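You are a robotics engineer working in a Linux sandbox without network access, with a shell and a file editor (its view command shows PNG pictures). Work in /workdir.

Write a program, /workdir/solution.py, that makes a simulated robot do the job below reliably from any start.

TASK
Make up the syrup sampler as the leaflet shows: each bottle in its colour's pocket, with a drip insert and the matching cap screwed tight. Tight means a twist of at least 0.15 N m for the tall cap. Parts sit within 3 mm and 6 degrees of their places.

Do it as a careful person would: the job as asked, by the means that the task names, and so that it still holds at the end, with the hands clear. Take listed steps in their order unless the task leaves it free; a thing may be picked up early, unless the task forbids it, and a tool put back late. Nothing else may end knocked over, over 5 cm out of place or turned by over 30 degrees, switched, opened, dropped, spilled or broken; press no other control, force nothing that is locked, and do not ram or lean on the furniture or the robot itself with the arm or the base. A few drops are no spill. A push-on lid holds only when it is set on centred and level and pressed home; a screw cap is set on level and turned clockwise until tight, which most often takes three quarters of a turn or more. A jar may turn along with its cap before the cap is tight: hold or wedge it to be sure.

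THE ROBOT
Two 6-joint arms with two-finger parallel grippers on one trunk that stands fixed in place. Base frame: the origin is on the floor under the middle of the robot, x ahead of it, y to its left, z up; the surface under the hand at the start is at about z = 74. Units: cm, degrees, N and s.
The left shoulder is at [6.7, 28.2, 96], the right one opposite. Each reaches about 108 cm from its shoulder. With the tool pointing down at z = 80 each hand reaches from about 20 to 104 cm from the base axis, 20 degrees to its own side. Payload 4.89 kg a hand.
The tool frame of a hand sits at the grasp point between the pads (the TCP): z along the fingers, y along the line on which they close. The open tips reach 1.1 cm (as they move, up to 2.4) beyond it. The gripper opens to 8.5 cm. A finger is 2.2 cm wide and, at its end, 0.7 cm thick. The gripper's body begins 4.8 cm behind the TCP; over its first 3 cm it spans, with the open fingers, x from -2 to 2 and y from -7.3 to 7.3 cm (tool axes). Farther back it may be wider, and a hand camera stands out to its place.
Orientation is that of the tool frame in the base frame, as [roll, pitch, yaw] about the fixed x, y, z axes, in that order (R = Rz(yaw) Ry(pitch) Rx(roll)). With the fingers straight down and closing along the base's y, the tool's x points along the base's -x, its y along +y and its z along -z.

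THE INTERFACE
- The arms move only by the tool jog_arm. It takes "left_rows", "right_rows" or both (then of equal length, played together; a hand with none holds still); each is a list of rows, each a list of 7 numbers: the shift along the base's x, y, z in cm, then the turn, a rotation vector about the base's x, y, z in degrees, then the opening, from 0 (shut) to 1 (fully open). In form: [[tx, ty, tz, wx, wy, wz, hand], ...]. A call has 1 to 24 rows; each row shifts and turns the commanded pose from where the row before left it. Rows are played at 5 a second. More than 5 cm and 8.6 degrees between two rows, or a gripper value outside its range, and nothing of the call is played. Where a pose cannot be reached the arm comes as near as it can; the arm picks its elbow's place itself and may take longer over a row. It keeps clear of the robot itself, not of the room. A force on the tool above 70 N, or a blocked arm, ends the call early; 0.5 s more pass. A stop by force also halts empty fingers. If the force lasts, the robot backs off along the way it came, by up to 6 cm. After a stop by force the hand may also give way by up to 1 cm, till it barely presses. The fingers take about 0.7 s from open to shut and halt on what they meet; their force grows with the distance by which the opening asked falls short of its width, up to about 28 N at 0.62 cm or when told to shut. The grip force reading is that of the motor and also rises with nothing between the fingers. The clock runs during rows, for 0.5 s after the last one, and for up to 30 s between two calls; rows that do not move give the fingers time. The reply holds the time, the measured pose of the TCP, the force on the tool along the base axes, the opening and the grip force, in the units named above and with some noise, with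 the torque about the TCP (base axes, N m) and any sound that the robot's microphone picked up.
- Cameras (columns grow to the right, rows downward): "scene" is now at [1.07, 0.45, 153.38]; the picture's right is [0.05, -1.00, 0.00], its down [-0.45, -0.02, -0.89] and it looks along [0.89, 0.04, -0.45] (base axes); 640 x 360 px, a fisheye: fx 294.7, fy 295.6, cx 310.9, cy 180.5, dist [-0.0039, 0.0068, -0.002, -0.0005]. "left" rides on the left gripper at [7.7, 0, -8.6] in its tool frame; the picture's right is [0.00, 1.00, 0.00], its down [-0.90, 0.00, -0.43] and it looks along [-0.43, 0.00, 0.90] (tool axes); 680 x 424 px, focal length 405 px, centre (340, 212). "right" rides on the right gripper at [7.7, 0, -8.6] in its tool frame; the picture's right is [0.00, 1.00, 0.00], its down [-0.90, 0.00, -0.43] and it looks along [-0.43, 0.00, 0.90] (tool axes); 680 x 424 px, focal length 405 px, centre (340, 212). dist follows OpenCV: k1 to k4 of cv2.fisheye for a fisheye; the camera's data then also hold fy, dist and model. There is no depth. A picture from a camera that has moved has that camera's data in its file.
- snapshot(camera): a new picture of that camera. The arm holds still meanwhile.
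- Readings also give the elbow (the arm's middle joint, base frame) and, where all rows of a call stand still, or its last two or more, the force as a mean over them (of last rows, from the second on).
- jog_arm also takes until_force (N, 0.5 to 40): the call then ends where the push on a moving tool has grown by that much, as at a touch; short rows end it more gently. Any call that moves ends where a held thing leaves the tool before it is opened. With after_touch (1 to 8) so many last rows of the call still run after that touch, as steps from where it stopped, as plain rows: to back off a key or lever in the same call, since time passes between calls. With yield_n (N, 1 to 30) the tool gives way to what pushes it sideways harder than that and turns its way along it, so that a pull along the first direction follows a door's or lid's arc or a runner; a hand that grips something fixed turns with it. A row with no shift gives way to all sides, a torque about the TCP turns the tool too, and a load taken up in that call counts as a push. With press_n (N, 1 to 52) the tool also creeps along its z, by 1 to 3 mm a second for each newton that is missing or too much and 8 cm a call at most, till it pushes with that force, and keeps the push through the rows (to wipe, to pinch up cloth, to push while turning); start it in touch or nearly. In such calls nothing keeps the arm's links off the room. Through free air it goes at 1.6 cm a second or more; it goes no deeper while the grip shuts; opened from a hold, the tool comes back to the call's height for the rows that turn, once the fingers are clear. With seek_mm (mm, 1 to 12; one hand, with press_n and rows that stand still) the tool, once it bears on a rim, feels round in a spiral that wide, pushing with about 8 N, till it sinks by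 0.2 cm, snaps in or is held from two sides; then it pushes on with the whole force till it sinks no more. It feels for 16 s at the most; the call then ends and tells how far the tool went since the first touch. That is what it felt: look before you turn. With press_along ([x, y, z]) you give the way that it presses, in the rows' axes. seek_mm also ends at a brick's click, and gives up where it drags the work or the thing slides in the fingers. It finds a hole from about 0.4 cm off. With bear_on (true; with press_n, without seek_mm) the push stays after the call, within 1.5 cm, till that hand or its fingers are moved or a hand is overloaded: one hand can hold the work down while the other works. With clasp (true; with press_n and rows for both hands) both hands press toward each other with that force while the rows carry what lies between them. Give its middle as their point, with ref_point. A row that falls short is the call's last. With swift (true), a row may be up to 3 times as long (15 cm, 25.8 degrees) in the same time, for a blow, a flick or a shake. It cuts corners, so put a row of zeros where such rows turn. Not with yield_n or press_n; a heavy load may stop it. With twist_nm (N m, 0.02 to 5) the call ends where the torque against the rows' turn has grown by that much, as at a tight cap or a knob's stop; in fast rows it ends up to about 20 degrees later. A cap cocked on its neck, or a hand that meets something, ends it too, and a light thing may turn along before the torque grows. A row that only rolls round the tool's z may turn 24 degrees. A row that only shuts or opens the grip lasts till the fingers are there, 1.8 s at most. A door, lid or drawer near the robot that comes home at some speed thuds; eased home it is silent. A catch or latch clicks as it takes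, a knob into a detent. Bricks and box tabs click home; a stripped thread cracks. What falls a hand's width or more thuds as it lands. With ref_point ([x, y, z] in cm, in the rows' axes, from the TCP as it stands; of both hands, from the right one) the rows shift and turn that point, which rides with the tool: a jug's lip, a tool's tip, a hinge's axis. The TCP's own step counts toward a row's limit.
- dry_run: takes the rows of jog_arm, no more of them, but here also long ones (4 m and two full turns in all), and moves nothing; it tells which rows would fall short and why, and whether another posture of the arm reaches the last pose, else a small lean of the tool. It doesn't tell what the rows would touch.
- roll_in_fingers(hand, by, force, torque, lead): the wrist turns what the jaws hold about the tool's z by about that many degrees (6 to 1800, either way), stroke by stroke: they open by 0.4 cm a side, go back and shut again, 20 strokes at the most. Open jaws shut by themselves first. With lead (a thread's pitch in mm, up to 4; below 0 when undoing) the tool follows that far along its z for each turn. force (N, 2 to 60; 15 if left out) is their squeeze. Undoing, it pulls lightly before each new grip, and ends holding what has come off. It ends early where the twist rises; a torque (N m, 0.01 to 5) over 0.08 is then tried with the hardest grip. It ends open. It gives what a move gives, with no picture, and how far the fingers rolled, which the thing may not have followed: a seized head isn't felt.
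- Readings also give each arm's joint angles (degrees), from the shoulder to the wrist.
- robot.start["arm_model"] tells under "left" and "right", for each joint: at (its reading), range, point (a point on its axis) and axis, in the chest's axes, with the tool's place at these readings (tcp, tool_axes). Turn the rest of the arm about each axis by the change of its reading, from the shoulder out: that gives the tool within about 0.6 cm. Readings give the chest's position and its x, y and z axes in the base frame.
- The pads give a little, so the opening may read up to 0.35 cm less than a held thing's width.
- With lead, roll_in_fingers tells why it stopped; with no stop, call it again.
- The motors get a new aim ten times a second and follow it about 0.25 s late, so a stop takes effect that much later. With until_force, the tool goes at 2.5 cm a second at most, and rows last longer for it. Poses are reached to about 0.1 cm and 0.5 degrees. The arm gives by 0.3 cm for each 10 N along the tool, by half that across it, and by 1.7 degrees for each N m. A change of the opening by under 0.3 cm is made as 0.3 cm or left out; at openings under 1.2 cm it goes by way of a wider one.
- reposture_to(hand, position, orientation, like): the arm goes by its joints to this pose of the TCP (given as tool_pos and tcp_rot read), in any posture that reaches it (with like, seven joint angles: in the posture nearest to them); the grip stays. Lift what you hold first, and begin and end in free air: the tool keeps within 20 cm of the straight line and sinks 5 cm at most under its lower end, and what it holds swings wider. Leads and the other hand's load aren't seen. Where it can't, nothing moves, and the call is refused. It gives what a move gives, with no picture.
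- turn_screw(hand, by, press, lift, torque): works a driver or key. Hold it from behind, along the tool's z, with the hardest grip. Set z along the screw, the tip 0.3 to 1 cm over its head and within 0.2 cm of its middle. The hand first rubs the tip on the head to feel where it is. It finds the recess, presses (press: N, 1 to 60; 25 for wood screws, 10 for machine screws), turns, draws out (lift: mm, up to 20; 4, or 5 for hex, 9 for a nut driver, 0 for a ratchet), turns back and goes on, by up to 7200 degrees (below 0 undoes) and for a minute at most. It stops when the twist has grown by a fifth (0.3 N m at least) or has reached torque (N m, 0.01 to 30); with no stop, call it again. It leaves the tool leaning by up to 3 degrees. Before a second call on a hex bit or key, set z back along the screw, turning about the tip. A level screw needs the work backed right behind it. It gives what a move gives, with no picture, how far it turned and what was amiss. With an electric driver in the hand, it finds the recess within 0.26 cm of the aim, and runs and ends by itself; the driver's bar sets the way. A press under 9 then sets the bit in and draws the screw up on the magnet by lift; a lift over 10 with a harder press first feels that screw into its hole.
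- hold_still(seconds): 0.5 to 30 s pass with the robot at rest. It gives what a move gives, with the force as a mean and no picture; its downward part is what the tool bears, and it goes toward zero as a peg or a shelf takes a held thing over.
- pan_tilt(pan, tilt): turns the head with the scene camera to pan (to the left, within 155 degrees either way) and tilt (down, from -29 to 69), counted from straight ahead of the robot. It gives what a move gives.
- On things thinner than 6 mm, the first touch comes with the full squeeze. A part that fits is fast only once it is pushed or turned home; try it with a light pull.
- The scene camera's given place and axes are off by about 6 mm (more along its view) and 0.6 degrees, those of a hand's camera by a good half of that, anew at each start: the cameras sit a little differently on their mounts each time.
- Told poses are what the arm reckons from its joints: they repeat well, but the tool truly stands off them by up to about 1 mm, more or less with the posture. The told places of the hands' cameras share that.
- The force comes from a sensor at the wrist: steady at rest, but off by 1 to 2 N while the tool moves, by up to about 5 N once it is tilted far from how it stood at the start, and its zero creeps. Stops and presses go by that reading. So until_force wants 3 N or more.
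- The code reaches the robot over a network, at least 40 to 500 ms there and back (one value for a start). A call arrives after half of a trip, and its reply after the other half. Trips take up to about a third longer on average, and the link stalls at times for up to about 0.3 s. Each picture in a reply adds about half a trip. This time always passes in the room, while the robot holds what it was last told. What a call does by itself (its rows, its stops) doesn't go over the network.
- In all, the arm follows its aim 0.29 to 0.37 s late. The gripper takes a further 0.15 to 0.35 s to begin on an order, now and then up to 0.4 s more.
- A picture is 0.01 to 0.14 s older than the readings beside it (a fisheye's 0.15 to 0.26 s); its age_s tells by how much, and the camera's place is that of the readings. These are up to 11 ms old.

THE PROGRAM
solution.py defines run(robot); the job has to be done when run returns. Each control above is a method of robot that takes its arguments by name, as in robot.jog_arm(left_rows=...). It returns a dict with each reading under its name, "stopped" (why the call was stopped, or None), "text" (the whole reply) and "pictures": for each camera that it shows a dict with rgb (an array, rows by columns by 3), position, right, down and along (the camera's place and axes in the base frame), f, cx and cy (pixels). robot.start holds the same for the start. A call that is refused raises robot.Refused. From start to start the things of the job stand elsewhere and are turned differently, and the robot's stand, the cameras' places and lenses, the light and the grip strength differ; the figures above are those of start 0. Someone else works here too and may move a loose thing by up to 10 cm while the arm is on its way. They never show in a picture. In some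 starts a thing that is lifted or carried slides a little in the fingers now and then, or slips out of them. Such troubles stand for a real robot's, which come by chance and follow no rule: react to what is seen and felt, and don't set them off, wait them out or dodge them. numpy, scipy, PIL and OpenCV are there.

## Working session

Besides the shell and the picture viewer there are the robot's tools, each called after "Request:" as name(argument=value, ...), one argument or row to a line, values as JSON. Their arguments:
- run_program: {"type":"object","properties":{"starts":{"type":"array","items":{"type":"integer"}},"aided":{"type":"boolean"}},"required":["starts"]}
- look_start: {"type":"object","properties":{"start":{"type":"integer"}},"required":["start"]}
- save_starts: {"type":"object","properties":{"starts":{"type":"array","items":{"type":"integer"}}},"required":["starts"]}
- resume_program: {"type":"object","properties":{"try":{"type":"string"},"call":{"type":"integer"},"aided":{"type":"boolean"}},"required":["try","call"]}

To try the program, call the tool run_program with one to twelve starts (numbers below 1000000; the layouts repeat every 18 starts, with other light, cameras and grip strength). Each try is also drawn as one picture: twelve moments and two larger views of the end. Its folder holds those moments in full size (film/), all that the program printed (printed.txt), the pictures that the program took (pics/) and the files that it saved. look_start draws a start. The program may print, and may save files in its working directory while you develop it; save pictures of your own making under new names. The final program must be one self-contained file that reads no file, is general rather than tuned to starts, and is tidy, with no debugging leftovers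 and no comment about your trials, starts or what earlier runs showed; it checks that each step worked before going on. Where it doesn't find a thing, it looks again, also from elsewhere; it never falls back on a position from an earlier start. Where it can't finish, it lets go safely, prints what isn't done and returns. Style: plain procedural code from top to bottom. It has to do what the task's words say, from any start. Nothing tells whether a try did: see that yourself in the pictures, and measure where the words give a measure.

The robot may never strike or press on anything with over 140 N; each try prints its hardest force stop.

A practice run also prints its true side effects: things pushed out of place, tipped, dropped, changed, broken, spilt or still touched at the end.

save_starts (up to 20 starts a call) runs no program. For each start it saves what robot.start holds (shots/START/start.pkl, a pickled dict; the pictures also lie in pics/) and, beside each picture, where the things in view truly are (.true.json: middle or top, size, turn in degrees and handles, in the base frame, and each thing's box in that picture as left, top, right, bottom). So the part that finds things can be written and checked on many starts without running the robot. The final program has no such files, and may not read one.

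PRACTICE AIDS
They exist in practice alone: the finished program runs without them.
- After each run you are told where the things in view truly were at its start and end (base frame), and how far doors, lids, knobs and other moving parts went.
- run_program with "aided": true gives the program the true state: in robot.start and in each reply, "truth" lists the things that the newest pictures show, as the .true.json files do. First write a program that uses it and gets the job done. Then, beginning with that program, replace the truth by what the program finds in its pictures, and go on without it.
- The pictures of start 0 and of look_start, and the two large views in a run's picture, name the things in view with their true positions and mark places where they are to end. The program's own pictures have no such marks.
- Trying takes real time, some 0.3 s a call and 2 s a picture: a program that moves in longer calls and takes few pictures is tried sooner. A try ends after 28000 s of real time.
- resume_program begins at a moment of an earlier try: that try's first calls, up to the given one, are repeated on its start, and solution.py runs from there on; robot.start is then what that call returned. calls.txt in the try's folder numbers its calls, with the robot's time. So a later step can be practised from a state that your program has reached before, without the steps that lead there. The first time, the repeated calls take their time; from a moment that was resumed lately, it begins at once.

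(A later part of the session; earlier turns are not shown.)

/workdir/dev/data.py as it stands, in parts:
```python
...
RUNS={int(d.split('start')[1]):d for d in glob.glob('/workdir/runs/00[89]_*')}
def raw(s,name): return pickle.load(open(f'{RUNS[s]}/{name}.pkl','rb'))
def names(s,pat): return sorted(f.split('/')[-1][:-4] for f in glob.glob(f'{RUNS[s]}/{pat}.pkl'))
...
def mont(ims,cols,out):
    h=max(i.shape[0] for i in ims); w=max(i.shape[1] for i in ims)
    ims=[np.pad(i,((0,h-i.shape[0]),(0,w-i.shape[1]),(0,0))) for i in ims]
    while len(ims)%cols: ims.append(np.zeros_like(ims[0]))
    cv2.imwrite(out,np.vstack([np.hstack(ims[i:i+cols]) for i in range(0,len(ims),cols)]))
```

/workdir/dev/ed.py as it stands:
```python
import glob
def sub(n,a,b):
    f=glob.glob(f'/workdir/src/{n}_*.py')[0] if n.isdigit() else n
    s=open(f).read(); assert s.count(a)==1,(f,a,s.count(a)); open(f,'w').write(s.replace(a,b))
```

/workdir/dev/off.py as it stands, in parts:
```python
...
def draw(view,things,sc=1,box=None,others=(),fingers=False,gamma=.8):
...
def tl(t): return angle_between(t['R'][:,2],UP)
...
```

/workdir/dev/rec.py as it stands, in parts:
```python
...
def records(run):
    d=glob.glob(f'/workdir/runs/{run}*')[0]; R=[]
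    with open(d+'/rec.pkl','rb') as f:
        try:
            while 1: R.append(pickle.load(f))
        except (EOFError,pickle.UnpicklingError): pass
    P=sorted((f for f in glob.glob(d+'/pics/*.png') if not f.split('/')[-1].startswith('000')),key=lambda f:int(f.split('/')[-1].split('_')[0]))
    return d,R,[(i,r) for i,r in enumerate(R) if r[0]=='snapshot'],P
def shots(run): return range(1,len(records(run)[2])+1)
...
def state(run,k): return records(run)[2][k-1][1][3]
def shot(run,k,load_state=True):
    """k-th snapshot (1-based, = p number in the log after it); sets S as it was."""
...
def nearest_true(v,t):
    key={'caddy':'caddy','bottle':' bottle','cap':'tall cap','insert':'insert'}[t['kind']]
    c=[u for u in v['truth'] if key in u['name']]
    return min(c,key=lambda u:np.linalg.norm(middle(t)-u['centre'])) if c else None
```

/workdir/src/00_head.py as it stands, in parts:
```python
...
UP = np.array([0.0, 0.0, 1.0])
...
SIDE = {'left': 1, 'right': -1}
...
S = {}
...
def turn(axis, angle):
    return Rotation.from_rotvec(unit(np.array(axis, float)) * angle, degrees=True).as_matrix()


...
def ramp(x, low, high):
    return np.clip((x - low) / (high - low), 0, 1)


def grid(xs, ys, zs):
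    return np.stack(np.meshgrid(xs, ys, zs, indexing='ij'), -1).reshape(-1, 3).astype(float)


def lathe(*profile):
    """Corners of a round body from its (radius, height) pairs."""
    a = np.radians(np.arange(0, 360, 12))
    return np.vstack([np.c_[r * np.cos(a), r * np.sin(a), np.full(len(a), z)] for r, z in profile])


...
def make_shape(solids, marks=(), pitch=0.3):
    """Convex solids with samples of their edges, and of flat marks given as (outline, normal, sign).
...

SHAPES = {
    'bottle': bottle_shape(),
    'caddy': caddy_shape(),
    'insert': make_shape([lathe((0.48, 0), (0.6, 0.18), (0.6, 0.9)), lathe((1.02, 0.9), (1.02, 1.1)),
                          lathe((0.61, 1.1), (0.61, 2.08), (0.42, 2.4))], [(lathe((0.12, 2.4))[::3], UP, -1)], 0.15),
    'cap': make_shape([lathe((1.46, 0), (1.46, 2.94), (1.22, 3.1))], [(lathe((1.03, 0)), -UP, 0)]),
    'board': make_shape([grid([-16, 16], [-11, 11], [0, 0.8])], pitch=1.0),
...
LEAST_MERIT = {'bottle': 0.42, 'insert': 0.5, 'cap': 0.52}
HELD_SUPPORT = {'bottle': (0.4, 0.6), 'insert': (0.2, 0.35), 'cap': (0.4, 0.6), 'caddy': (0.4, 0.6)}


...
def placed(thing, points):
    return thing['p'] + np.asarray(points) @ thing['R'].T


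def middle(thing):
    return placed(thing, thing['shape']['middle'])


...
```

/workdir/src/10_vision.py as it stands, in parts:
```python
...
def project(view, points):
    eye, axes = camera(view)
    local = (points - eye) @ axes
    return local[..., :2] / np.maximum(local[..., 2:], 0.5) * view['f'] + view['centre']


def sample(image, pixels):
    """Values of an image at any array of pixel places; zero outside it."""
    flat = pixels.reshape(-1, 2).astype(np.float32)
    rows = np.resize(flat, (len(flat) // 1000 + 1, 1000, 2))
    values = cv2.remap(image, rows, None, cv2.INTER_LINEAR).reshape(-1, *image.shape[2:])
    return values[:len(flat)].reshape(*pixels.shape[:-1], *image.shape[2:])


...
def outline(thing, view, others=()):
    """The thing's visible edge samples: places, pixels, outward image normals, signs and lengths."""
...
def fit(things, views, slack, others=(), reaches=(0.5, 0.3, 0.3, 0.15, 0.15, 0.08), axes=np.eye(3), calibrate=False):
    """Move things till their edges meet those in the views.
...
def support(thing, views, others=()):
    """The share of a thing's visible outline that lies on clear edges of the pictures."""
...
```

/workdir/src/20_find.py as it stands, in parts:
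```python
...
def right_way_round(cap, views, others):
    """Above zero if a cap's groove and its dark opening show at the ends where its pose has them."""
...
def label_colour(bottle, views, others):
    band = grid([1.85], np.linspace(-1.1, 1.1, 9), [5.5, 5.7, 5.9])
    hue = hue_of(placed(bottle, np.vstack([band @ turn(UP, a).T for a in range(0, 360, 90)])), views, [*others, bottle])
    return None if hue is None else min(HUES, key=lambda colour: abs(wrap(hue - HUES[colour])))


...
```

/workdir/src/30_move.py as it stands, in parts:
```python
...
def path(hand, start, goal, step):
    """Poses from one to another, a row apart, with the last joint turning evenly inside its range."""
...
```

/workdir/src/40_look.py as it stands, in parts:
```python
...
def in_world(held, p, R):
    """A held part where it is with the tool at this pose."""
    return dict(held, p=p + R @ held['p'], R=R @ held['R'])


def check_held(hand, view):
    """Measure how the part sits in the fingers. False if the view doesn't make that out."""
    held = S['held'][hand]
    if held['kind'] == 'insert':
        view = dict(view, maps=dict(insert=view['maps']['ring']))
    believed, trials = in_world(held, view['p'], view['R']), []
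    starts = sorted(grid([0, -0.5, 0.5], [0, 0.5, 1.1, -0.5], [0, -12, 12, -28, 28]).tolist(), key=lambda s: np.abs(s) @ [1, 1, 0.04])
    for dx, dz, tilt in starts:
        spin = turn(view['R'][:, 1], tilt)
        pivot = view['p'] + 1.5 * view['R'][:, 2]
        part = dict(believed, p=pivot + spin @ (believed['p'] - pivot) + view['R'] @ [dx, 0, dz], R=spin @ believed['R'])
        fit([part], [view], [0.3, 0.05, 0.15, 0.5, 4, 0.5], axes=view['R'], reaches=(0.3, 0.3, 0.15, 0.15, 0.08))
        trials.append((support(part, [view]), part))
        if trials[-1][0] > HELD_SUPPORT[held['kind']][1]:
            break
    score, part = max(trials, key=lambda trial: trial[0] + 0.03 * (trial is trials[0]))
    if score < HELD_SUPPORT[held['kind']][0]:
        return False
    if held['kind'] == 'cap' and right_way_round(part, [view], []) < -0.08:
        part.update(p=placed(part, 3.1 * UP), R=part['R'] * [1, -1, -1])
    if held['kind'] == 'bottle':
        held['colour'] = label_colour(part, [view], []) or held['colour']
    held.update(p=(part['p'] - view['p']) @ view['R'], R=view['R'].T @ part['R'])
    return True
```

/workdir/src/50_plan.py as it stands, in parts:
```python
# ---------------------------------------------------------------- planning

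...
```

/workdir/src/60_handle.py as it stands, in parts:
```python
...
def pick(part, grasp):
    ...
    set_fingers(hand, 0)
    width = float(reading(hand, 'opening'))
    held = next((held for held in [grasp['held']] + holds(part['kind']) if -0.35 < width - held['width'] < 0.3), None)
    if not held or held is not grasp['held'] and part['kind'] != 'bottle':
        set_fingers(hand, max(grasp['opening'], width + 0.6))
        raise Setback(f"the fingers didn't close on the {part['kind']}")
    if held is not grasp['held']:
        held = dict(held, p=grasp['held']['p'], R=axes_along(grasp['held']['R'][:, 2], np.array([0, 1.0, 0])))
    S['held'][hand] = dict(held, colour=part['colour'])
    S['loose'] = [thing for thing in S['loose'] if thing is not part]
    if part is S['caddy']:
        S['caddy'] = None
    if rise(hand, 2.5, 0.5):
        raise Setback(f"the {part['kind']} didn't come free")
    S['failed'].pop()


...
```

View /workdir/tmp/a.png

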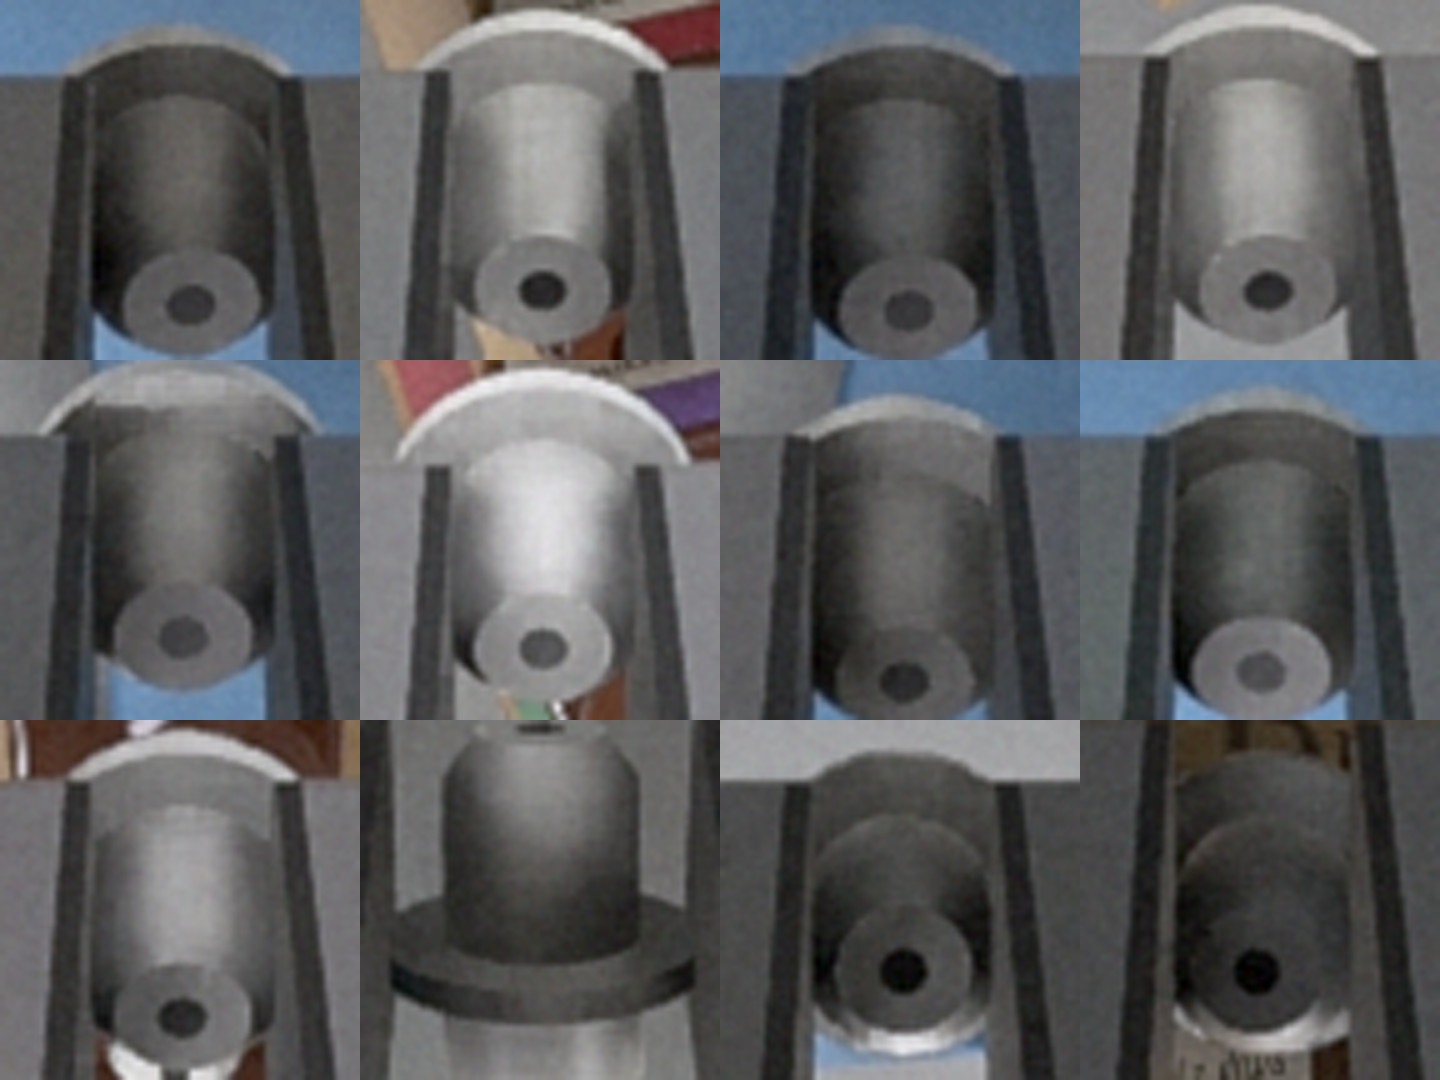

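```bash
cd /workdir; grep -nE "^ *[0-9]+ p(16[5-9]|17[0-9]|18[0-9]|19[0-9]) " runs/012_start30/log.txt | grep -vE "^\S+\s+\S+\s+\S+\s+\S+\s+\. " | cut -d: -f2- | sed -E 's/ +/ /g' | cut -c1-190; cat > tmp/a4.py <<'EOF'
exec(open('/workdir/dev/rec.py').read())
run='012_start30'; T=[]
v=shot(run,178); L=list(S['loose']); t=min((t for t in L if t['kind']=='insert'),key=lambda t:np.linalg.norm(middle(t)-v['p']))
for k in (176,177,178):
    v=shot(run,k); print(nearest_true(v,t),middle(t),t['R'][:,2])
    T.append(draw(v,[t],4,(project(v,middle(t)),np.array([50,50])),gamma=.8))
mont(T,3,'/workdir/tmp/a.png')
EOF
python3 tmp/a4.py
```

```text
 648 p165 1478.2 confirm -> insert/None [71.36 9.93 83.7 ] tilt 0 m0.00 [err [-0.04 0.03 0. ] tilt 0] (0.2s)
 652 p167 1486.2 inspect -> insert/None [58.56 -2.97 74.91] tilt 112 m0.90 [err [-0.04 -0.07 0.01] tilt 112] was [58.51 -2.95 74.92]; loose 6 (0.4s)
 652 p167 1486.2 pick insert right cost 5.4 slant 110 lean 2 roll -10 open 3.3
 656 p168 1495.2 creep -> 0.00 F [-0.5 0.1 -0.1] (0.0s)
 658 p168 1499.4 pick -> p [-1.44 0. 1.6 ] axis [0.94 0. 0.34] None o 1.96 [err [-0.06 -0.12 2.48] tilt 112] (0.1s)
 659 p169 1499.4 check_held -> True p [-1.49 -0.01 1.47] axis [ 0.93 -0. 0.36] None o 1.96 [err [-0.12 -0.1 0.09] tilt 111] sup 0.56 (0.0s)
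 659 p169 1499.4 land [60.92 -2.53 74.48] tilt 62
 661 p170 1504.1 check_held -> True p [-1.44 -0.01 1.43] axis [ 0.94 -0. 0.34] None o 1.96 [err [-0.03 -0.03 0.19] tilt 61] sup 0.64 (0.0s)
 664 p170 1510.5 creep -> 0.27 F [-1.5 -1.5 0.1] (0.0s)
 671 p172 1521.9 inspect -> insert/None [59.88 -2.18 75.04] tilt 63 m0.80 [err [-0.02 -0.08 0.04] tilt 62] was [59.96 -2.16 75.23]; loose 6 (0.5s)
 671 p172 1521.9 pick insert right cost 3.1 slant 20 lean 43 roll 60 open 2.5
 675 p173 1532.6 creep -> -0.01 F [-1. 2.1 -0.2] (0.0s)
 677 p173 1536.9 pick -> p [-0.63 0. 3.79] axis [ 0.34 0. -0.94] None o 1.21 [err [0.01 0.01 2.47] tilt 62] (0.1s)
 678 p174 1536.9 check_held -> True p [-0.83 0. 3.63] axis [ 0.49 0. -0.87] None o 1.21 [err [-0.12 0.03 0.04] tilt 62] sup 0.39 (0.0s)
 678 p174 1536.9 land [60.92 -1.47 74.48] tilt 62
 680 p175 1541.3 check_held -> True p [-0.79 -0.01 3.71] axis [ 0.45 0. -0.89] None o 1.21 [err [-0.11 -0.02 0.05] tilt 51] sup 0.48 (0.0s)
 683 p175 1548.1 creep -> 0.19 F [-0.6 0.3 -0.1] (0.0s)
 690 p177 1559.2 inspect -> insert/None [61.6 -1.08 75.04] tilt 63 m0.51 [err [ 0. -0.08 0.04] tilt 61] was [60.01 -1.92 75.15]; loose 6 (0.5s)
 690 p177 1559.2 pick insert right cost 3.0 slant 20 lean 43 roll -6 open 2.5
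 694 p178 1569.0 creep -> -0.03 F [-0.4 0.3 0. ] (0.0s)
 696 p178 1573.1 SETBACK the fingers didn't close on the insert @ pick
 696 p178 1573.1 recover 
 704 p181 1591.8 search insert
 739 p198 1688.8 inspect -> insert/None [67.3 7.87 75.04] tilt 61 m0.72 [err [-0.1 -0.13 0.04] tilt 61] was [67.25 7.9 75.04]; loose 6 (1.5s)
 739 p198 1688.8 pick insert right cost 8.8 slant 20 lean 41 roll -51 open 1.9
 743 p199 1701.2 creep -> 0.00 F [-0.7 -0.4 1.6] (0.0s)
 745 p199 1705.3 pick -> p [-1.13 0. 3.79] axis [ 0.34 0. -0.94] None o 1.24 [err [-0.02 -0.17 2.47] tilt 61] (0.1s)
{'name': 'drip insert', 'centre': [61.2, -1.3, 75.0], 'size': [2.0, 2.0, 2.4], 'yaw': -54.0, 'tilt': 61, 'foot_top_z': [73.4, 76.7]} [61.6  -1.08 75.04] [-0.76 -0.46  0.46]
{'name': 'drip insert', 'centre': [61.6, -1.0, 75.0], 'size': [2.0, 2.0, 2.4], 'yaw': -54.0, 'tilt': 61, 'foot_top_z': [73.4, 76.7]} [61.6  -1.08 75.04] [-0.76 -0.46  0.46]
{'name': 'drip insert', 'centre': [62.3, -0.6, 75.0], 'size': [2.0, 2.0, 2.4], 'yaw': -54.0, 'tilt': 61, 'foot_top_z': [73.4, 76.7]} [61.6  -1.08 75.04] [-0.76 -0.46  0.46]
```

View /workdir/tmp/a.png

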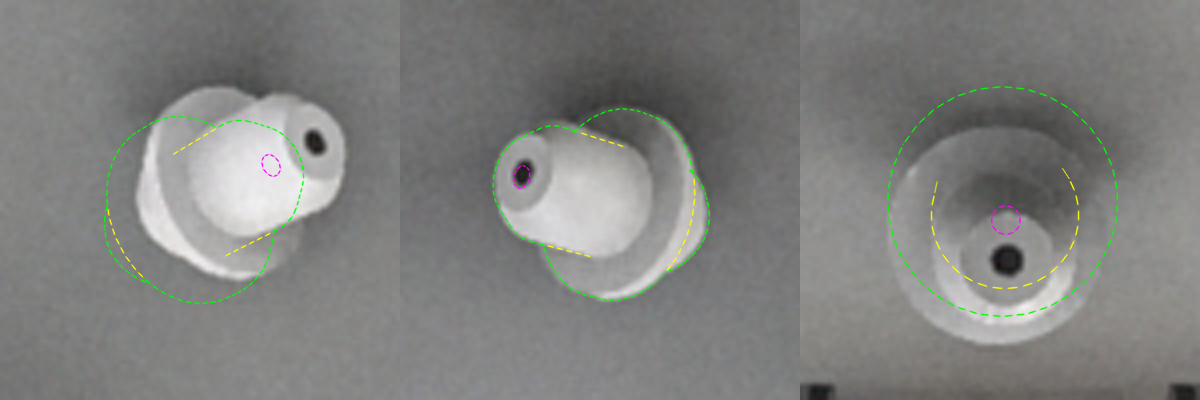

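```bash
cd /workdir; cat > tmp/a5.py <<'EOF'
exec(open('/workdir/dev/rec.py').read())
d,R,N,P=records('012_start30')
for k in range(169,200):
    i,(name,kw,r,st)=N[k-1]
    print(k,st['reply']['time_s'],[(u['centre'],u['tilt'],u['yaw']) for u in r.get('truth') or [] if 'insert' in u['name'] and u['centre'][2]<80])
EOF
python3 tmp/a5.py; ls runs/012_start30; 
```

```text
169 1499.4 [([58.7, -2.9, 77.4], 111, -62.0)]
170 1504.1 [([60.0, -2.1, 76.9], 61, -111.0)]
171 1518.9 [([59.9, -2.1, 75.0], 62, -111.0)]
172 1521.9 [([59.9, -2.1, 75.0], 62, -111.0)]
173 1527.9 [([59.9, -2.1, 75.0], 62, -111.0)]
174 1536.9 [([60.0, -2.1, 77.5], 62, -111.0)]
175 1541.3 [([60.2, -1.9, 77.0], 51, -52.0)]
176 1556.3 [([61.2, -1.3, 75.0], 61, -54.0)]
177 1559.2 [([61.6, -1.0, 75.0], 61, -54.0)]
178 1564.2 [([62.3, -0.6, 75.0], 61, -54.0)]
179 1582.1 [([65.7, 0.7, 75.0], 61, -110.0)]
180 1586.9 [([65.9, 1.5, 75.0], 61, -110.0)]
181 1591.8 [([66.1, 2.2, 75.0], 61, -110.0)]
182 1599.9 []
183 1604.7 []
184 1609.5 [([66.7, 5.0, 75.0], 61, -110.0)]
185 1614.8 []
186 1619.6 [([67.1, 6.6, 75.0], 61, -110.0)]
187 1624.3 []
188 1631.7 []
189 1636.5 []
190 1641.3 []
191 1648.7 []
192 1653.6 []
193 1658.5 []
194 1665.6 [([67.4, 8.0, 75.0], 61, -110.0)]
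195 1670.5 [([67.4, 8.0, 75.0], 61, -110.0)]
196 1675.4 [([67.4, 8.0, 75.0], 61, -110.0)]
197 1685.8 [([67.4, 8.0, 75.0], 61, -110.0)]
198 1688.8 [([67.4, 8.0, 75.0], 61, -110.0)]
199 1696.4 [([67.4, 8.0, 75.0], 61, -110.0)]
calls.txt
film
film.png
log.txt
pics
printed.txt
rec.pkl
solution.py
```

```bash
cd /workdir; cat dev/data.py; cat > tmp/a6.py <<'EOF'
exec(open('/workdir/dev/off.py').read())
for s in sorted(RUNS):
    L=[]
    for n in names(s,'*'):
        r=raw(s,n)
        for u in r.get('truth') or []:
            if ('insert' in u['name'] or 'cap' in u['name']) and 5<u['tilt']<175: L.append((r['time_s'],u['name'][-6:],tuple(u['centre']),u['tilt']))
    print(s,s%18,sorted({l[1:] for l in L}))
EOF
python3 tmp/a6.py | cut -c1-400
```

```text
import glob,pickle,numpy as np,cv2,sys
from scipy.spatial.transform import Rotation as Rot
np.set_printoptions(precision=3,suppress=True,linewidth=170)
RUNS={int(d.split('start')[1]):d for d in glob.glob('/workdir/runs/00[89]_*')}
def raw(s,name): return pickle.load(open(f'{RUNS[s]}/{name}.pkl','rb'))
def names(s,pat): return sorted(f.split('/')[-1][:-4] for f in glob.glob(f'{RUNS[s]}/{pat}.pkl'))
def alltruth(s):
    T={}
    for n in ['start']+names(s,'*_*'):
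        for t in raw(s,n)['truth']: T.setdefault((t['name'],tuple(t['centre'])),t)
    return list(T.values())
def mont(ims,cols,out):
    h=max(i.shape[0] for i in ims); w=max(i.shape[1] for i in ims)
    ims=[np.pad(i,((0,h-i.shape[0]),(0,w-i.shape[1]),(0,0))) for i in ims]
    while len(ims)%cols: ims.append(np.zeros_like(ims[0]))
    cv2.imwrite(out,np.vstack([np.hstack(ims[i:i+cols]) for i in range(0,len(ims),cols)]))
19 1 [('ll cap', (74.7, -32.9, 75.4), 90)]
20 2 [('insert', (78.0, -27.1, 75.7), 112), ('ll cap', (56.0, -21.8, 75.4), 90), ('ll cap', (93.8, -28.3, 75.4), 89)]
21 3 [('insert', (50.9, -25.3, 74.9), 111), ('ll cap', (51.0, -22.9, 75.4), 90), ('ll cap', (88.9, -16.0, 75.4), 90)]
22 4 [('insert', (62.1, -23.6, 74.9), 111), ('ll cap', (61.8, -18.5, 75.4), 90), ('ll cap', (63.1, -7.0, 76.0), 21)]
23 5 [('insert', (82.0, -21.5, 75.0), 62), ('insert', (97.3, -34.7, 75.0), 62), ('ll cap', (91.9, -47.9, 75.4), 90), ('ll cap', (96.0, -20.3, 75.4), 90)]
24 6 [('ll cap', (83.5, -4.5, 75.4), 90), ('ll cap', (91.8, -2.7, 75.4), 90)]
25 7 [('ll cap', (69.5, -17.2, 75.4), 90), ('ll cap', (89.6, -35.7, 75.4), 90), ('ll cap', (89.7, -22.2, 75.4), 90)]
26 8 [('insert', (61.2, -36.3, 74.9), 111), ('insert', (84.9, -37.4, 74.9), 111), ('ll cap', (66.0, -9.7, 75.4), 90)]
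27 9 [('ll cap', (63.3, -14.9, 75.4), 90), ('ll cap', (77.6, -14.0, 75.4), 89)]
28 10 []
29 11 [('ll cap', (92.1, -42.2, 75.4), 89)]
31 13 [('ll cap', (57.8, -37.2, 75.4), 89)]
32 14 [('ll cap', (86.5, -14.7, 75.4), 90)]
33 15 [('ll cap', (88.6, -14.8, 75.4), 89), ('ll cap', (88.7, -7.6, 75.4), 90)]
34 16 [('insert', (47.1, -29.4, 74.9), 111), ('insert', (47.9, -20.2, 75.0), 62)]
35 17 [('ll cap', (55.4, -23.2, 75.4), 90), ('ll cap', (57.7, -40.7, 75.4), 90)]
```

```bash
cd /workdir; python3 - <<'EOF'
exec(open('/workdir/dev/rec.py').read())
d,R,N,P=records('012_start30')
L=open(d+'/log.txt').read().split('\n')
st=[int(l.split()[0]) for l in L if 'screw_on' in l]
print(st)
for a,b in list(zip(st[::2],st[1::2]))[1:3]:
    print('---')
    for i in range(a+1,b+2):
        n,kw,r,_=R[i]
        if n=='snapshot': continue
        rows=kw.get('right_rows',[])
        print(i,n[:4],len(rows),f"{sum(x[5] for x in rows):.0f}",'z',r['right_tool_pos'][2],'j',r['right_joint angles'][-1],'F',r['right_ft_force'],'T',r['right_wrist_torque'][2],'o',r['right_opening'],r['right_finger_force'],(r['stopped'] or '')[:50])
EOF
```

```text
[794, 819, 867, 890, 939, 968, 995, 1016, 1064, 1089]
---
868 jog_ 24 -188 z 85.66 j 33.7 F [-3.6, -2.0, 4.8] T 0.06 o 2.81 25.7 
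869 jog_ 11 -86 z 85.56 j 119.8 F [-3.2, 0.6, 6.0] T 0.07 o 2.81 26.1 
870 jog_ 2 0 z 85.56 j 119.9 F [-1.3, 0.5, -0.3] T 0.05 o 3.81 0.2 
871 jog_ 14 285 z 85.33 j -164.8 F [-1.3, 0.6, -0.5] T 0.04 o 3.81 0.2 
872 jog_ 3 0 z 85.31 j -164.7 F [-1.2, 0.6, -0.4] T 0.04 o 3.81 0.1 
873 jog_ 2 0 z 85.31 j -164.7 F [-1.2, 0.8, -0.3] T 0.03 o 2.84 26.0 
874 jog_ 24 -190 z 85.15 j 25.2 F [-3.9, -0.7, 2.9] T 0.05 o 2.84 25.6 
875 jog_ 12 -95 z 85.08 j 120.3 F [-1.1, 0.9, 2.2] T 0.05 o 2.84 25.6 
876 jog_ 2 0 z 84.98 j 120.4 F [-1.2, 0.3, 0.0] T 0.03 o 3.84 0.0 
877 jog_ 14 285 z 84.91 j -164.5 F [-1.4, 0.7, -0.1] T 0.04 o 3.84 0.0 
878 jog_ 3 0 z 84.91 j -164.5 F [-1.4, 0.6, -0.3] T 0.04 o 3.84 0.0 
879 jog_ 2 0 z 84.93 j -164.6 F [-1.2, 0.4, -0.1] T 0.04 o 2.81 25.4 
880 jog_ 24 -190 z 84.8 j 6.0 F [-1.7, 0.5, 0.3] T -0.07 o 2.81 25.5 stopped in row 24 (right hand): the torque grew by
881 hold 0 0 z 84.8 j 5.2 F [-1.5, 0.2, -0.3] T 0.01 o 2.81 26.2 
882 jog_ 3 0 z 84.8 j 5.2 F [-1.5, 0.3, -0.1] T 0.0 o 2.81 25.6 
883 jog_ 1 -3 z 84.8 j 8.2 F [-0.8, 0.1, -0.2] T 0.03 o 2.81 26.0 
884 jog_ 3 0 z 84.8 j 8.2 F [-0.7, -0.2, -0.4] T 0.03 o 2.81 25.7 
885 jog_ 1 -3 z 84.8 j 11.1 F [-1.6, 0.3, -0.2] T 0.08 o 2.81 26.1 
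886 jog_ 3 0 z 84.8 j 11.1 F [-1.5, 0.6, -0.3] T 0.04 o 2.81 25.6 
887 jog_ 1 -3 z 84.8 j 13.8 F [-1.8, 0.1, 0.0] T 0.28 o 2.81 25.6 
888 jog_ 3 0 z 84.8 j 13.9 F [-1.3, -0.2, -0.4] T 0.26 o 2.81 26.1 
889 jog_ 1 -3 z 84.8 j 16.7 F [-1.4, 0.1, 0.0] T 0.32 o 2.81 25.7 
890 jog_ 3 0 z 84.8 j 16.8 F [-1.3, 0.2, -0.2] T 0.29 o 2.81 26.4 
891 jog_ 2 0 z 84.8 j 17.3 F [-1.5, 0.5, -0.2] T 0.03 o 4.2 0.0 
---
940 jog_ 24 -188 z 85.7 j 25.8 F [-2.4, 1.7, 2.5] T 0.04 o 2.87 26.5 
941 jog_ 12 -94 z 85.61 j 120.3 F [-1.5, 1.6, 3.4] T 0.06 o 2.87 25.9 
942 jog_ 2 0 z 85.47 j 119.9 F [-1.3, 0.5, 0.1] T 0.03 o 3.88 0.1 
943 jog_ 14 285 z 85.53 j -165.2 F [-1.6, 0.6, -0.1] T 0.01 o 3.88 0.1 
944 jog_ 3 0 z 85.53 j -165.2 F [-1.5, 0.6, -0.2] T 0.01 o 3.88 0.1 
945 jog_ 2 0 z 85.53 j -165.2 F [-1.3, 0.5, 0.1] T 0.02 o 2.87 25.8 
946 jog_ 24 -190 z 85.38 j 25.0 F [-3.8, 0.1, 4.3] T 0.07 o 2.87 25.8 
947 jog_ 12 -95 z 85.28 j 120.2 F [-3.7, -0.6, 5.7] T 0.06 o 2.87 25.7 
948 jog_ 2 0 z 85.28 j 120.3 F [-1.9, 0.3, 0.0] T 0.04 o 3.88 0.2 
949 jog_ 14 285 z 85.11 j -164.8 F [-2.0, 0.4, 0.1] T 0.02 o 3.88 0.0 
950 jog_ 3 0 z 85.13 j -164.8 F [-2.2, 0.5, 0.2] T 0.03 o 3.88 0.1 
951 jog_ 2 0 z 85.14 j -164.8 F [-1.7, 0.0, 0.5] T 0.03 o 2.84 26.3 
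952 jog_ 24 -190 z 85.0 j -5.1 F [-1.5, 0.3, 0.9] T -0.01 o 2.81 26.1 stopped in row 22 (right hand): the torque grew by
953 hold 0 0 z 85.0 j -5.5 F [-2.0, 0.5, 0.2] T 0.02 o 2.81 25.9 
954 jog_ 3 0 z 85.0 j -5.5 F [-1.8, 0.5, 0.1] T 0.02 o 2.81 25.6 
955 jog_ 1 -3 z 85.0 j -2.5 F [-1.8, 0.2, -0.1] T 0.06 o 2.81 26.0 
956 jog_ 3 0 z 85.0 j -2.5 F [-1.7, -0.1, 0.1] T 0.03 o 2.81 26.2 
957 jog_ 1 -3 z 85.0 j 0.4 F [-1.1, 0.1, 0.3] T 0.16 o 2.81 25.6 
958 jog_ 3 0 z 85.0 j 0.4 F [-1.2, 0.2, 0.2] T 0.15 o 2.81 25.5 
959 jog_ 1 -3 z 85.0 j 3.3 F [-1.3, -0.3, 0.3] T 0.18 o 2.81 25.8 
960 jog_ 3 0 z 85.0 j 3.3 F [-1.3, 0.0, 0.1] T 0.16 o 2.81 25.9 
961 jog_ 1 -3 z 85.0 j 6.0 F [-1.5, 0.1, 0.3] T 0.23 o 2.81 25.8 
962 jog_ 3 0 z 85.0 j 6.0 F [-1.3, 0.3, 0.0] T 0.2 o 2.81 25.5 
963 jog_ 1 -3 z 85.0 j 9.0 F [-1.2, 0.4, 0.0] T 0.23 o 2.81 25.3 
964 jog_ 3 0 z 85.0 j 9.0 F [-1.0, 0.2, 0.1] T 0.21 o 2.81 26.1 
965 jog_ 1 -3 z 85.0 j 12.2 F [-1.2, 0.1, 0.4] T 0.29 o 2.81 25.9 
966 jog_ 3 0 z 85.0 j 12.3 F [-1.1, 0.2, 0.2] T 0.26 o 2.81 26.1 
967 jog_ 1 -3 z 85.0 j 14.8 F [-1.1, 0.1, 0.3] T 0.32 o 2.75 26.3 
968 jog_ 3 0 z 85.0 j 14.8 F [-1.4, 0.0, 0.1] T 0.29 o 2.75 25.8 
969 jog_ 2 0 z 85.0 j 15.3 F [-1.3, 0.5, 0.1] T 0.04 o 4.2 0.1 
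```

```bash
cd /workdir; cat > tmp/e2.py <<'EOF'
import sys; sys.path.insert(0,'/workdir/dev')
from ed import sub
sub('00',"""SHAPES = {
""","""def insert_shape(*marks):
    solids = [lathe((0.48, 0), (0.6, 0.18), (0.6, 0.9)), lathe((1.02, 0.9), (1.02, 1.1)), lathe((0.61, 1.1), (0.61, 2.08), (0.42, 2.4))]
    return make_shape(solids, [(lathe((0.12, 2.4))[::3], UP, -1), *marks], 0.15)


SHAPES = {
""")
sub('00',"""    'insert': make_shape([lathe((0.48, 0), (0.6, 0.18), (0.6, 0.9)), lathe((1.02, 0.9), (1.02, 1.1)),
                          lathe((0.61, 1.1), (0.61, 2.08), (0.42, 2.4))], [(lathe((0.12, 2.4))[::3], UP, -1)], 0.15),
""","""    'insert': insert_shape(),
    'insert close up': insert_shape(*[(lathe(rim), UP, 0) for rim in ((1.02, 1.1), (0.63, 1.1), (0.42, 2.4))],
                                    *[(lathe(rim), -UP, 0) for rim in ((1.02, 0.9), (0.48, 0))]),
""")
s=open('/workdir/src/40_look.py').read()
a=s.index('def check_held'); b=s.index('# ---------------------------------------------------------------- planning') if '# ---------------------------------------------------------------- planning' in s else len(s)
new='''def slid(part, view, shift, tilt):
    """A held part after a shift along the tool's axes and a tilt between the pads."""
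    spin, pivot = turn(view['R'][:, 1], tilt), view['p'] + 1.8 * view['R'][:, 2]
    return dict(part, p=pivot + spin @ (part['p'] - pivot) + view['R'] @ shift, R=spin @ part['R'])


def scan_insert(gripped, view):
    """Of all the ways an insert may have slid in the fingers, the one whose edges show best."""
    shifts, trials = grid(np.arange(-0.9, 0.91, 0.025), [-0.05, 0, 0.05], np.arange(-0.4, 0.9, 0.1)), []
    unmasked = dict(view, free=np.ones_like(view['free']))
    for tilt in range(-50, 51, 2):
        at, _, normals, signs, lengths = outline(slid(gripped, view, np.zeros(3), tilt), unmasked)
        pixels = project(view, at + (shifts @ view['R'].T)[:, None])
        inner, outer = (sample(view['rgb'], pixels + k * normals) for k in (-1, 1))
        slope = np.linalg.norm(outer - inner, axis=2) / ((inner + outer).mean(2) / 2 + 60)
        slope *= (signs >= 0) | ((outer - inner).sum(2) > 0)
        scores = ((np.sqrt(ramp(slope, 0.02, 0.25)) - 0.35) * sample(view['free'], pixels)) @ (lengths * (1 + 2 * (signs < 0)))
        scores -= 3 * np.hypot(1, np.linalg.norm(shifts / [0.2, 1, 0.05], axis=1)) + abs(tilt) / 8
        trials.append((scores.max(), shifts[scores.argmax()], tilt))
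    return slid(gripped, view, *max(trials, key=lambda trial: trial[0])[1:])


def check_held(hand, view):
    """Measure how the part sits in the fingers. False if the view doesn't make that out."""
    held, trials = S['held'][hand], []
    if held['kind'] == 'insert':
        view = dict(view, maps=dict(insert=view['maps']['ring']))
        gripped = dict(held, shape=SHAPES['insert close up'], **held['gripped'])
        part = scan_insert(in_world(gripped, view['p'], view['R']), view)
        fit([part], [view], [0.05, 0.05, 0.01, 0.5, 2, 0.5], axes=view['R'], reaches=(0.05, 0.05))
        trials.append((support(part, [view]), part))
    else:
        for dx, dz, tilt in sorted(grid([0, -0.5, 0.5], [0, 0.5, 1.1, -0.5], [0, -12, 12, -28, 28]).tolist(),
                                   key=lambda start: np.abs(start) @ [1, 1, 0.04]):
            part = slid(in_world(held, view['p'], view['R']), view, [dx, 0, dz], tilt)
            fit([part], [view], [0.3, 0.05, 0.15, 0.5, 4, 0.5], axes=view['R'], reaches=(0.3, 0.3, 0.15, 0.15, 0.08))
            trials.append((support(part, [view]), part))
            if trials[-1][0] > 0.6:
                break
    score, part = max(trials, key=lambda trial: trial[0] + 0.03 * (trial is trials[0]))
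    if score < (0.2 if held['kind'] == 'insert' else 0.4):
        return False
    if held['kind'] == 'cap' and right_way_round(part, [view], []) < -0.08:
        part.update(p=placed(part, 3.1 * UP), R=part['R'] * [1, -1, -1])
    if held['kind'] == 'bottle':
        held['colour'] = label_colour(part, [view], []) or held['colour']
    held.update(p=(part['p'] - view['p']) @ view['R'], R=view['R'].T @ part['R'])
    return True


'''
open('/workdir/src/40_look.py','w').write(s[:a]+new+s[b:])
sub('00',"HELD_SUPPORT = {'bottle': (0.4, 0.6), 'insert': (0.2, 0.35), 'cap': (0.4, 0.6), 'caddy': (0.4, 0.6)}\n","")
sub('60',"S['held'][hand] = dict(held, colour=part['colour'])","S['held'][hand] = dict(held, colour=part['colour'], gripped=dict(p=held['p'], R=held['R']))")
EOF
python3 tmp/e2.py; tail -c 200 src/40_look.py; head -3 src/50_plan.py; cat > dev/a3.py <<'EOF'
exec(open('/workdir/dev/rec.py').read())
run=sys.argv[1]; kind=sys.argv[2]; T=[]; g=None; E=[]
for k in shots(run):
    st=state(run,k); h=records(run)[2][k-1][1][1]['camera']; H=st['held'][h]
    if not H: g=None; continue
    if H['kind']!=kind: continue
    g=g or dict(p=H['p'],R=H['R'])
    v=shot(run,k); S['held'][h].setdefault('gripped',g); t0=time.process_time(); ok=check_held(h,v); w=in_world(S['held'][h],v['p'],v['R']); u=nearest_true(v,w)
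    if kind=='insert': w['shape']=SHAPES['insert close up']; v['maps']['insert']=v['maps']['ring']
    if u: print(k,int(ok),(middle(w)-u['centre'])@v['R'],f"{tl(w):.0f}/{u['tilt']} s{support(w,[v]):.2f}",end=' | '); E.append((middle(w)-u['centre'])@v['R'])
    if str(k) in sys.argv[3:]: T.append(draw(v,[w],5 if kind=='insert' else 2,(project(v,middle(w)),np.array([36,36] if kind=='insert' else [100,100])),gamma=.7))
print(time.process_time()-t0,np.mean(E,0),np.std(E,0))
if T: mont(T,4,'/workdir/tmp/a.png')
EOF
python3 dev/a3.py 012_start30 insert 100 110 135 157 169 174 200 202
```

```text
held['kind'] == 'bottle':
        held['colour'] = label_colour(part, [view], []) or held['colour']
    held.update(p=(part['p'] - view['p']) @ view['R'], R=view['R'].T @ part['R'])
    return True


# ---------------------------------------------------------------- planning

@lru_cache(maxsize=None)
100 1 [ 0.15  0.05 -0.06] 0/4 s0.63 | 101 1 [ 0.08  0.08 -0.15] 0/0 s0.67 | 102 1 [ 0.01 -0.07 -0.16] 1/0 s0.70 | 108 1 [0.06 0.02 0.08] 1/2 s0.69 | 109 1 [-0.04  0.11  0.01] 1/3 s0.61 | 110 1 [-0.1  -0.04  0.09] 4/3 s0.67 | 111 1 [ 0.03  0.09 -0.03] 3/5 s0.65 | 112 1 [-0.07  0.03  0.06] 6/5 s0.69 | 113 1 [0.   0.07 0.04] 3/5 s0.66 | 114 1 [-0.1  -0.1   0.05] 8/6 s0.68 | 115 1 [-0.03  0.03  0.02] 3/5 s0.66 | 116 1 [-0.09 -0.02  0.02] 7/5 s0.67 | 117 1 [0.04 0.05 0.01] 3/4 s0.66 | 118 1 [-0.06 -0.06  0.01] 8/5 s0.67 | 119 1 [0.01 0.05 0.07] 2/4 s0.66 | 120 1 [-0.11 -0.04  0.05] 7/5 s0.71 | 121 1 [-0.03  0.07  0.01] 3/4 s0.67 | 122 1 [-0.1  -0.08  0.07] 7/4 s0.67 | 123 1 [0.06 0.04 0.08] 3/4 s0.66 | 124 1 [-0.09 -0.07  0.06] 6/4 s0.66 | 125 1 [-0.07 -0.1   0.03] 7/4 s0.67 | 126 1 [ 0.01  0.01 -0.03] 39/41 s0.67 | 135 1 [0.03 0.04 0.08] 2/0 s0.64 | 136 1 [-0.02 -0.05  0.09] 5/2 s0.70 | 137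 1 [ 0.    0.03 -0.02] 1/1 s0.69 | 138 1 [ 0.09 -0.04 -0.14] 2/2 s0.66 | 139 1 [ 0.12  0.05 -0.15] 0/1 s0.70 | 145 1 [0.11 0.02 0.03] 2/0 s0.67 | 146 1 [-0.09 -0.06  0.09] 4/2 s0.71 | 147 1 [0.   0.05 0.09] 0/2 s0.69 | 148 1 [-0.07 -0.08  0.04] 4/2 s0.71 | 149 1 [-0.    0.04 -0.  ] 1/3 s0.71 | 155 1 [ 0.07 -0.09  0.04] 1/0 s0.74 | 156 1 [ 0.03 -0.11  0.04] 13/10 s0.68 | 157 1 [-0.06  0.12  0.06] 7/10 s0.68 | 158 1 [-0.03 -0.1   0.05] 11/8 s0.68 | 159 1 [0.03 0.03 0.02] 5/8 s0.65 | 160 1 [ 0.   -0.1  -0.03] 9/7 s0.67 | 161 1 [-0.02  0.   -0.04] 5/7 s0.70 | 162 1 [-0.06 -0.13  0.01] 5/3 s0.72 | 163 1 [ 0.03  0.03 -0.01] 1/4 s0.70 | 169 1 [ 0.16 -0.02 -0.08] 111/111 s0.63 | 170 1 [ 0.11 -0.04 -0.05] 61/61 s0.63 | 174 1 [ 0.01 -0.04 -0.03] 61/62 s0.75 | 175 1 [ 0.02  0.05 -0.07] 52/51 s0.69 | 200 1 [ 0.03 -0.01 -0.02] 62/61 s0.56 | 201 1 [-0.08 -0.11  0.07] 40/39 s0.68 | 202 1 [-0.    0.01 -0.05] 0/3 s0.63 | 203 1 [-0.08 -0.15  0.06] 40/39 s0.71 | 204 1 [ 0.03 -0.02 -0.1 ] 0/3 s0.67 | 6.274505132999991 [-0.   -0.01  0.01] [0.07 0.07 0.07]
```

View /workdir/tmp/a.png

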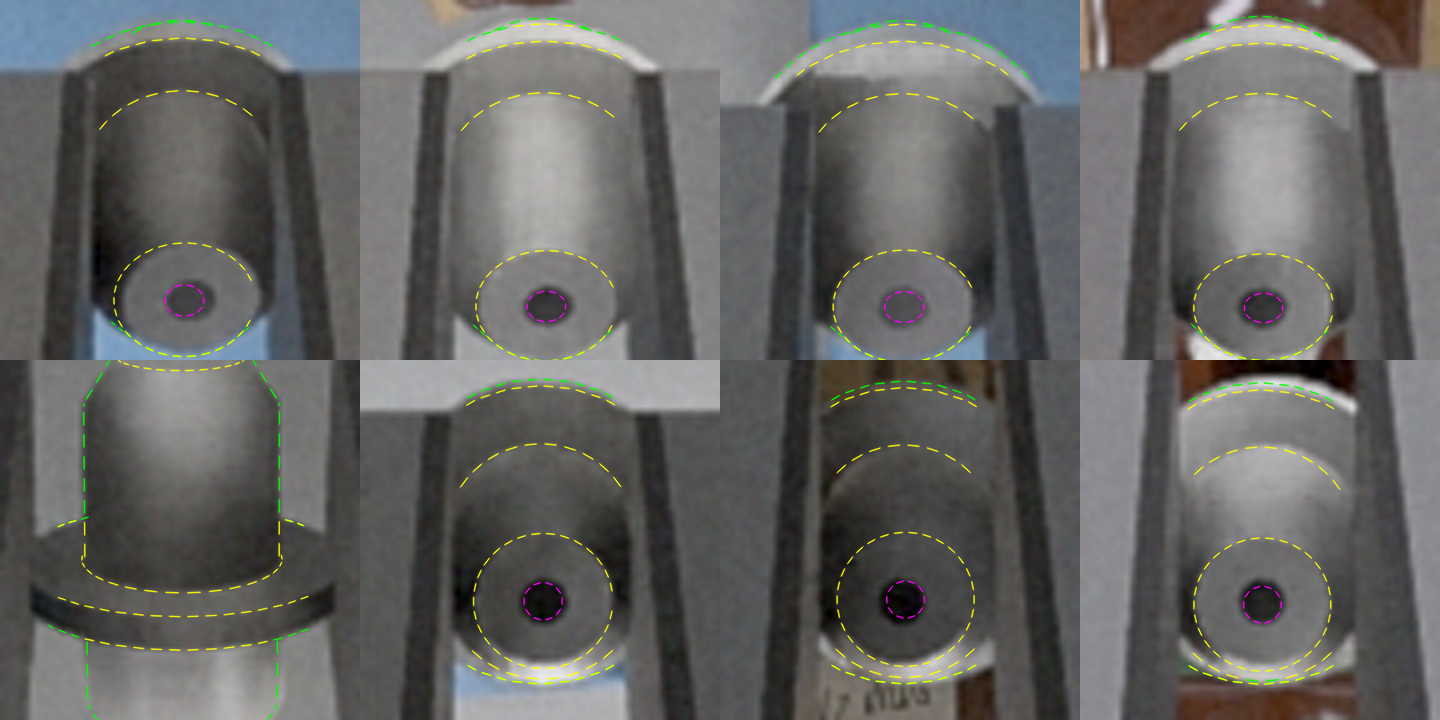

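```bash
cd /workdir; python3 - <<'EOF'
exec(open('/workdir/dev/rec.py').read())
d,R,N,P=records('012_start30')
aim={}; E=[]; 
for i,(n,kw,r,st) in enumerate(R):
    if n=='start':
        aim={h:np.array(r[h+'_tool_pos']) for h in SIDE}
    if n=='jog_arm':
        h='left' if 'left_rows' in kw else 'right'
        aim[h]=aim[h]+np.array(kw[h+'_rows'])[:,:3].sum(0); m=np.array(r[h+'_tool_pos'])
        e=m-aim[h]
        if r['stopped'] or np.linalg.norm(e)>1: aim[h]=m
        elif i+1<len(R) and (R[i+1][0]=='snapshot' or 'until_force' in R[i+1][1]): E.append((i,h[0],e,'until_force' in R[i+1][1]))
print([ (i,h,e) for i,h,e,u in E if u][::2])
A=np.array([e for _,_,e,u in E if not u]); print(A.std(0),np.abs(A).max(0))
EOF
```

```text
[(48, 'r', array([0.12, 0.01, 0.03])), (71, 'l', array([-0.08, -0.13, -0.03])), (83, 'l', array([-0.12, -0.06, -0.  ])), (95, 'l', array([-0.11, -0.05,  0.03])), (107, 'l', array([-0.09, -0.1 ,  0.03])), (119, 'l', array([-0.01, -0.03,  0.11])), (141, 'l', array([-0.09, -0.03, -0.04])), (153, 'l', array([ 0.02, -0.07,  0.12])), (165, 'l', array([0.05, 0.1 , 0.02])), (194, 'l', array([-0.02, -0.06, -0.04])), (207, 'l', array([-0.03,  0.03, -0.15])), (235, 'l', array([ 0.2 ,  0.08, -0.03])), (247, 'l', array([-0.04,  0.1 , -0.15])), (275, 'l', array([ 0.03,  0.06, -0.02])), (293, 'l', array([-0.06, -0.03, -0.06])), (305, 'l', array([-0.02, -0.  , -0.13])), (317, 'l', array([-0., -0.,  0.])), (329, 'l', array([0.01, 0.04, 0.01])), (356, 'l', array([ 0.06, -0.  , -0.09])), (376, 'r', array([-0.06,  0.16,  0.06])), (403, 'r', array([-0.02,  0.08, -0.03])), (425, 'r', array([-0.09, -0.11, -0.04])), (447, 'r', array([-0.06, -0.07, -0.02])), (469, 'r', array([ 0.11, -0.11, -0.  ])), (491, 'r', array([-0.06, -0.01, -0.01])), (519, 'r', array([ 0.22,  0.02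, -0.05])), (541, 'r', array([ 0.01, -0.03, -0.  ])), (568, 'r', array([-0.14,  0.04,  0.  ])), (595, 'r', array([ 0.02, -0.  ,  0.  ])), (617, 'r', array([ 0.04,  0.09, -0.01])), (639, 'r', array([-0.08, -0.06,  0.06])), (662, 'r', array([-0.05, -0.14, -0.05])), (681, 'r', array([ 0.05,  0.09, -0.03])), (742, 'r', array([ 0.11, -0.02, -0.05])), (765, 'r', array([0.11, 0.04, 0.04])), (792, 'r', array([ 0.03, -0.08, -0.01])), (844, 'r', array([ 0.06, -0.01,  0.1 ])), (866, 'r', array([ 0.09, -0.07, -0.  ])), (915, 'r', array([0.08, 0.03, 0.07])), (937, 'r', array([0.02, 0.08, 0.01])), (993, 'r', array([-0.05,  0.02,  0.09])), (1041, 'r', array([0.03, 0.03, 0.  ])), (1063, 'r', array([ 0.12,  0.  , -0.03]))]
[0.08 0.06 0.05] [0.26 0.18 0.14]
```

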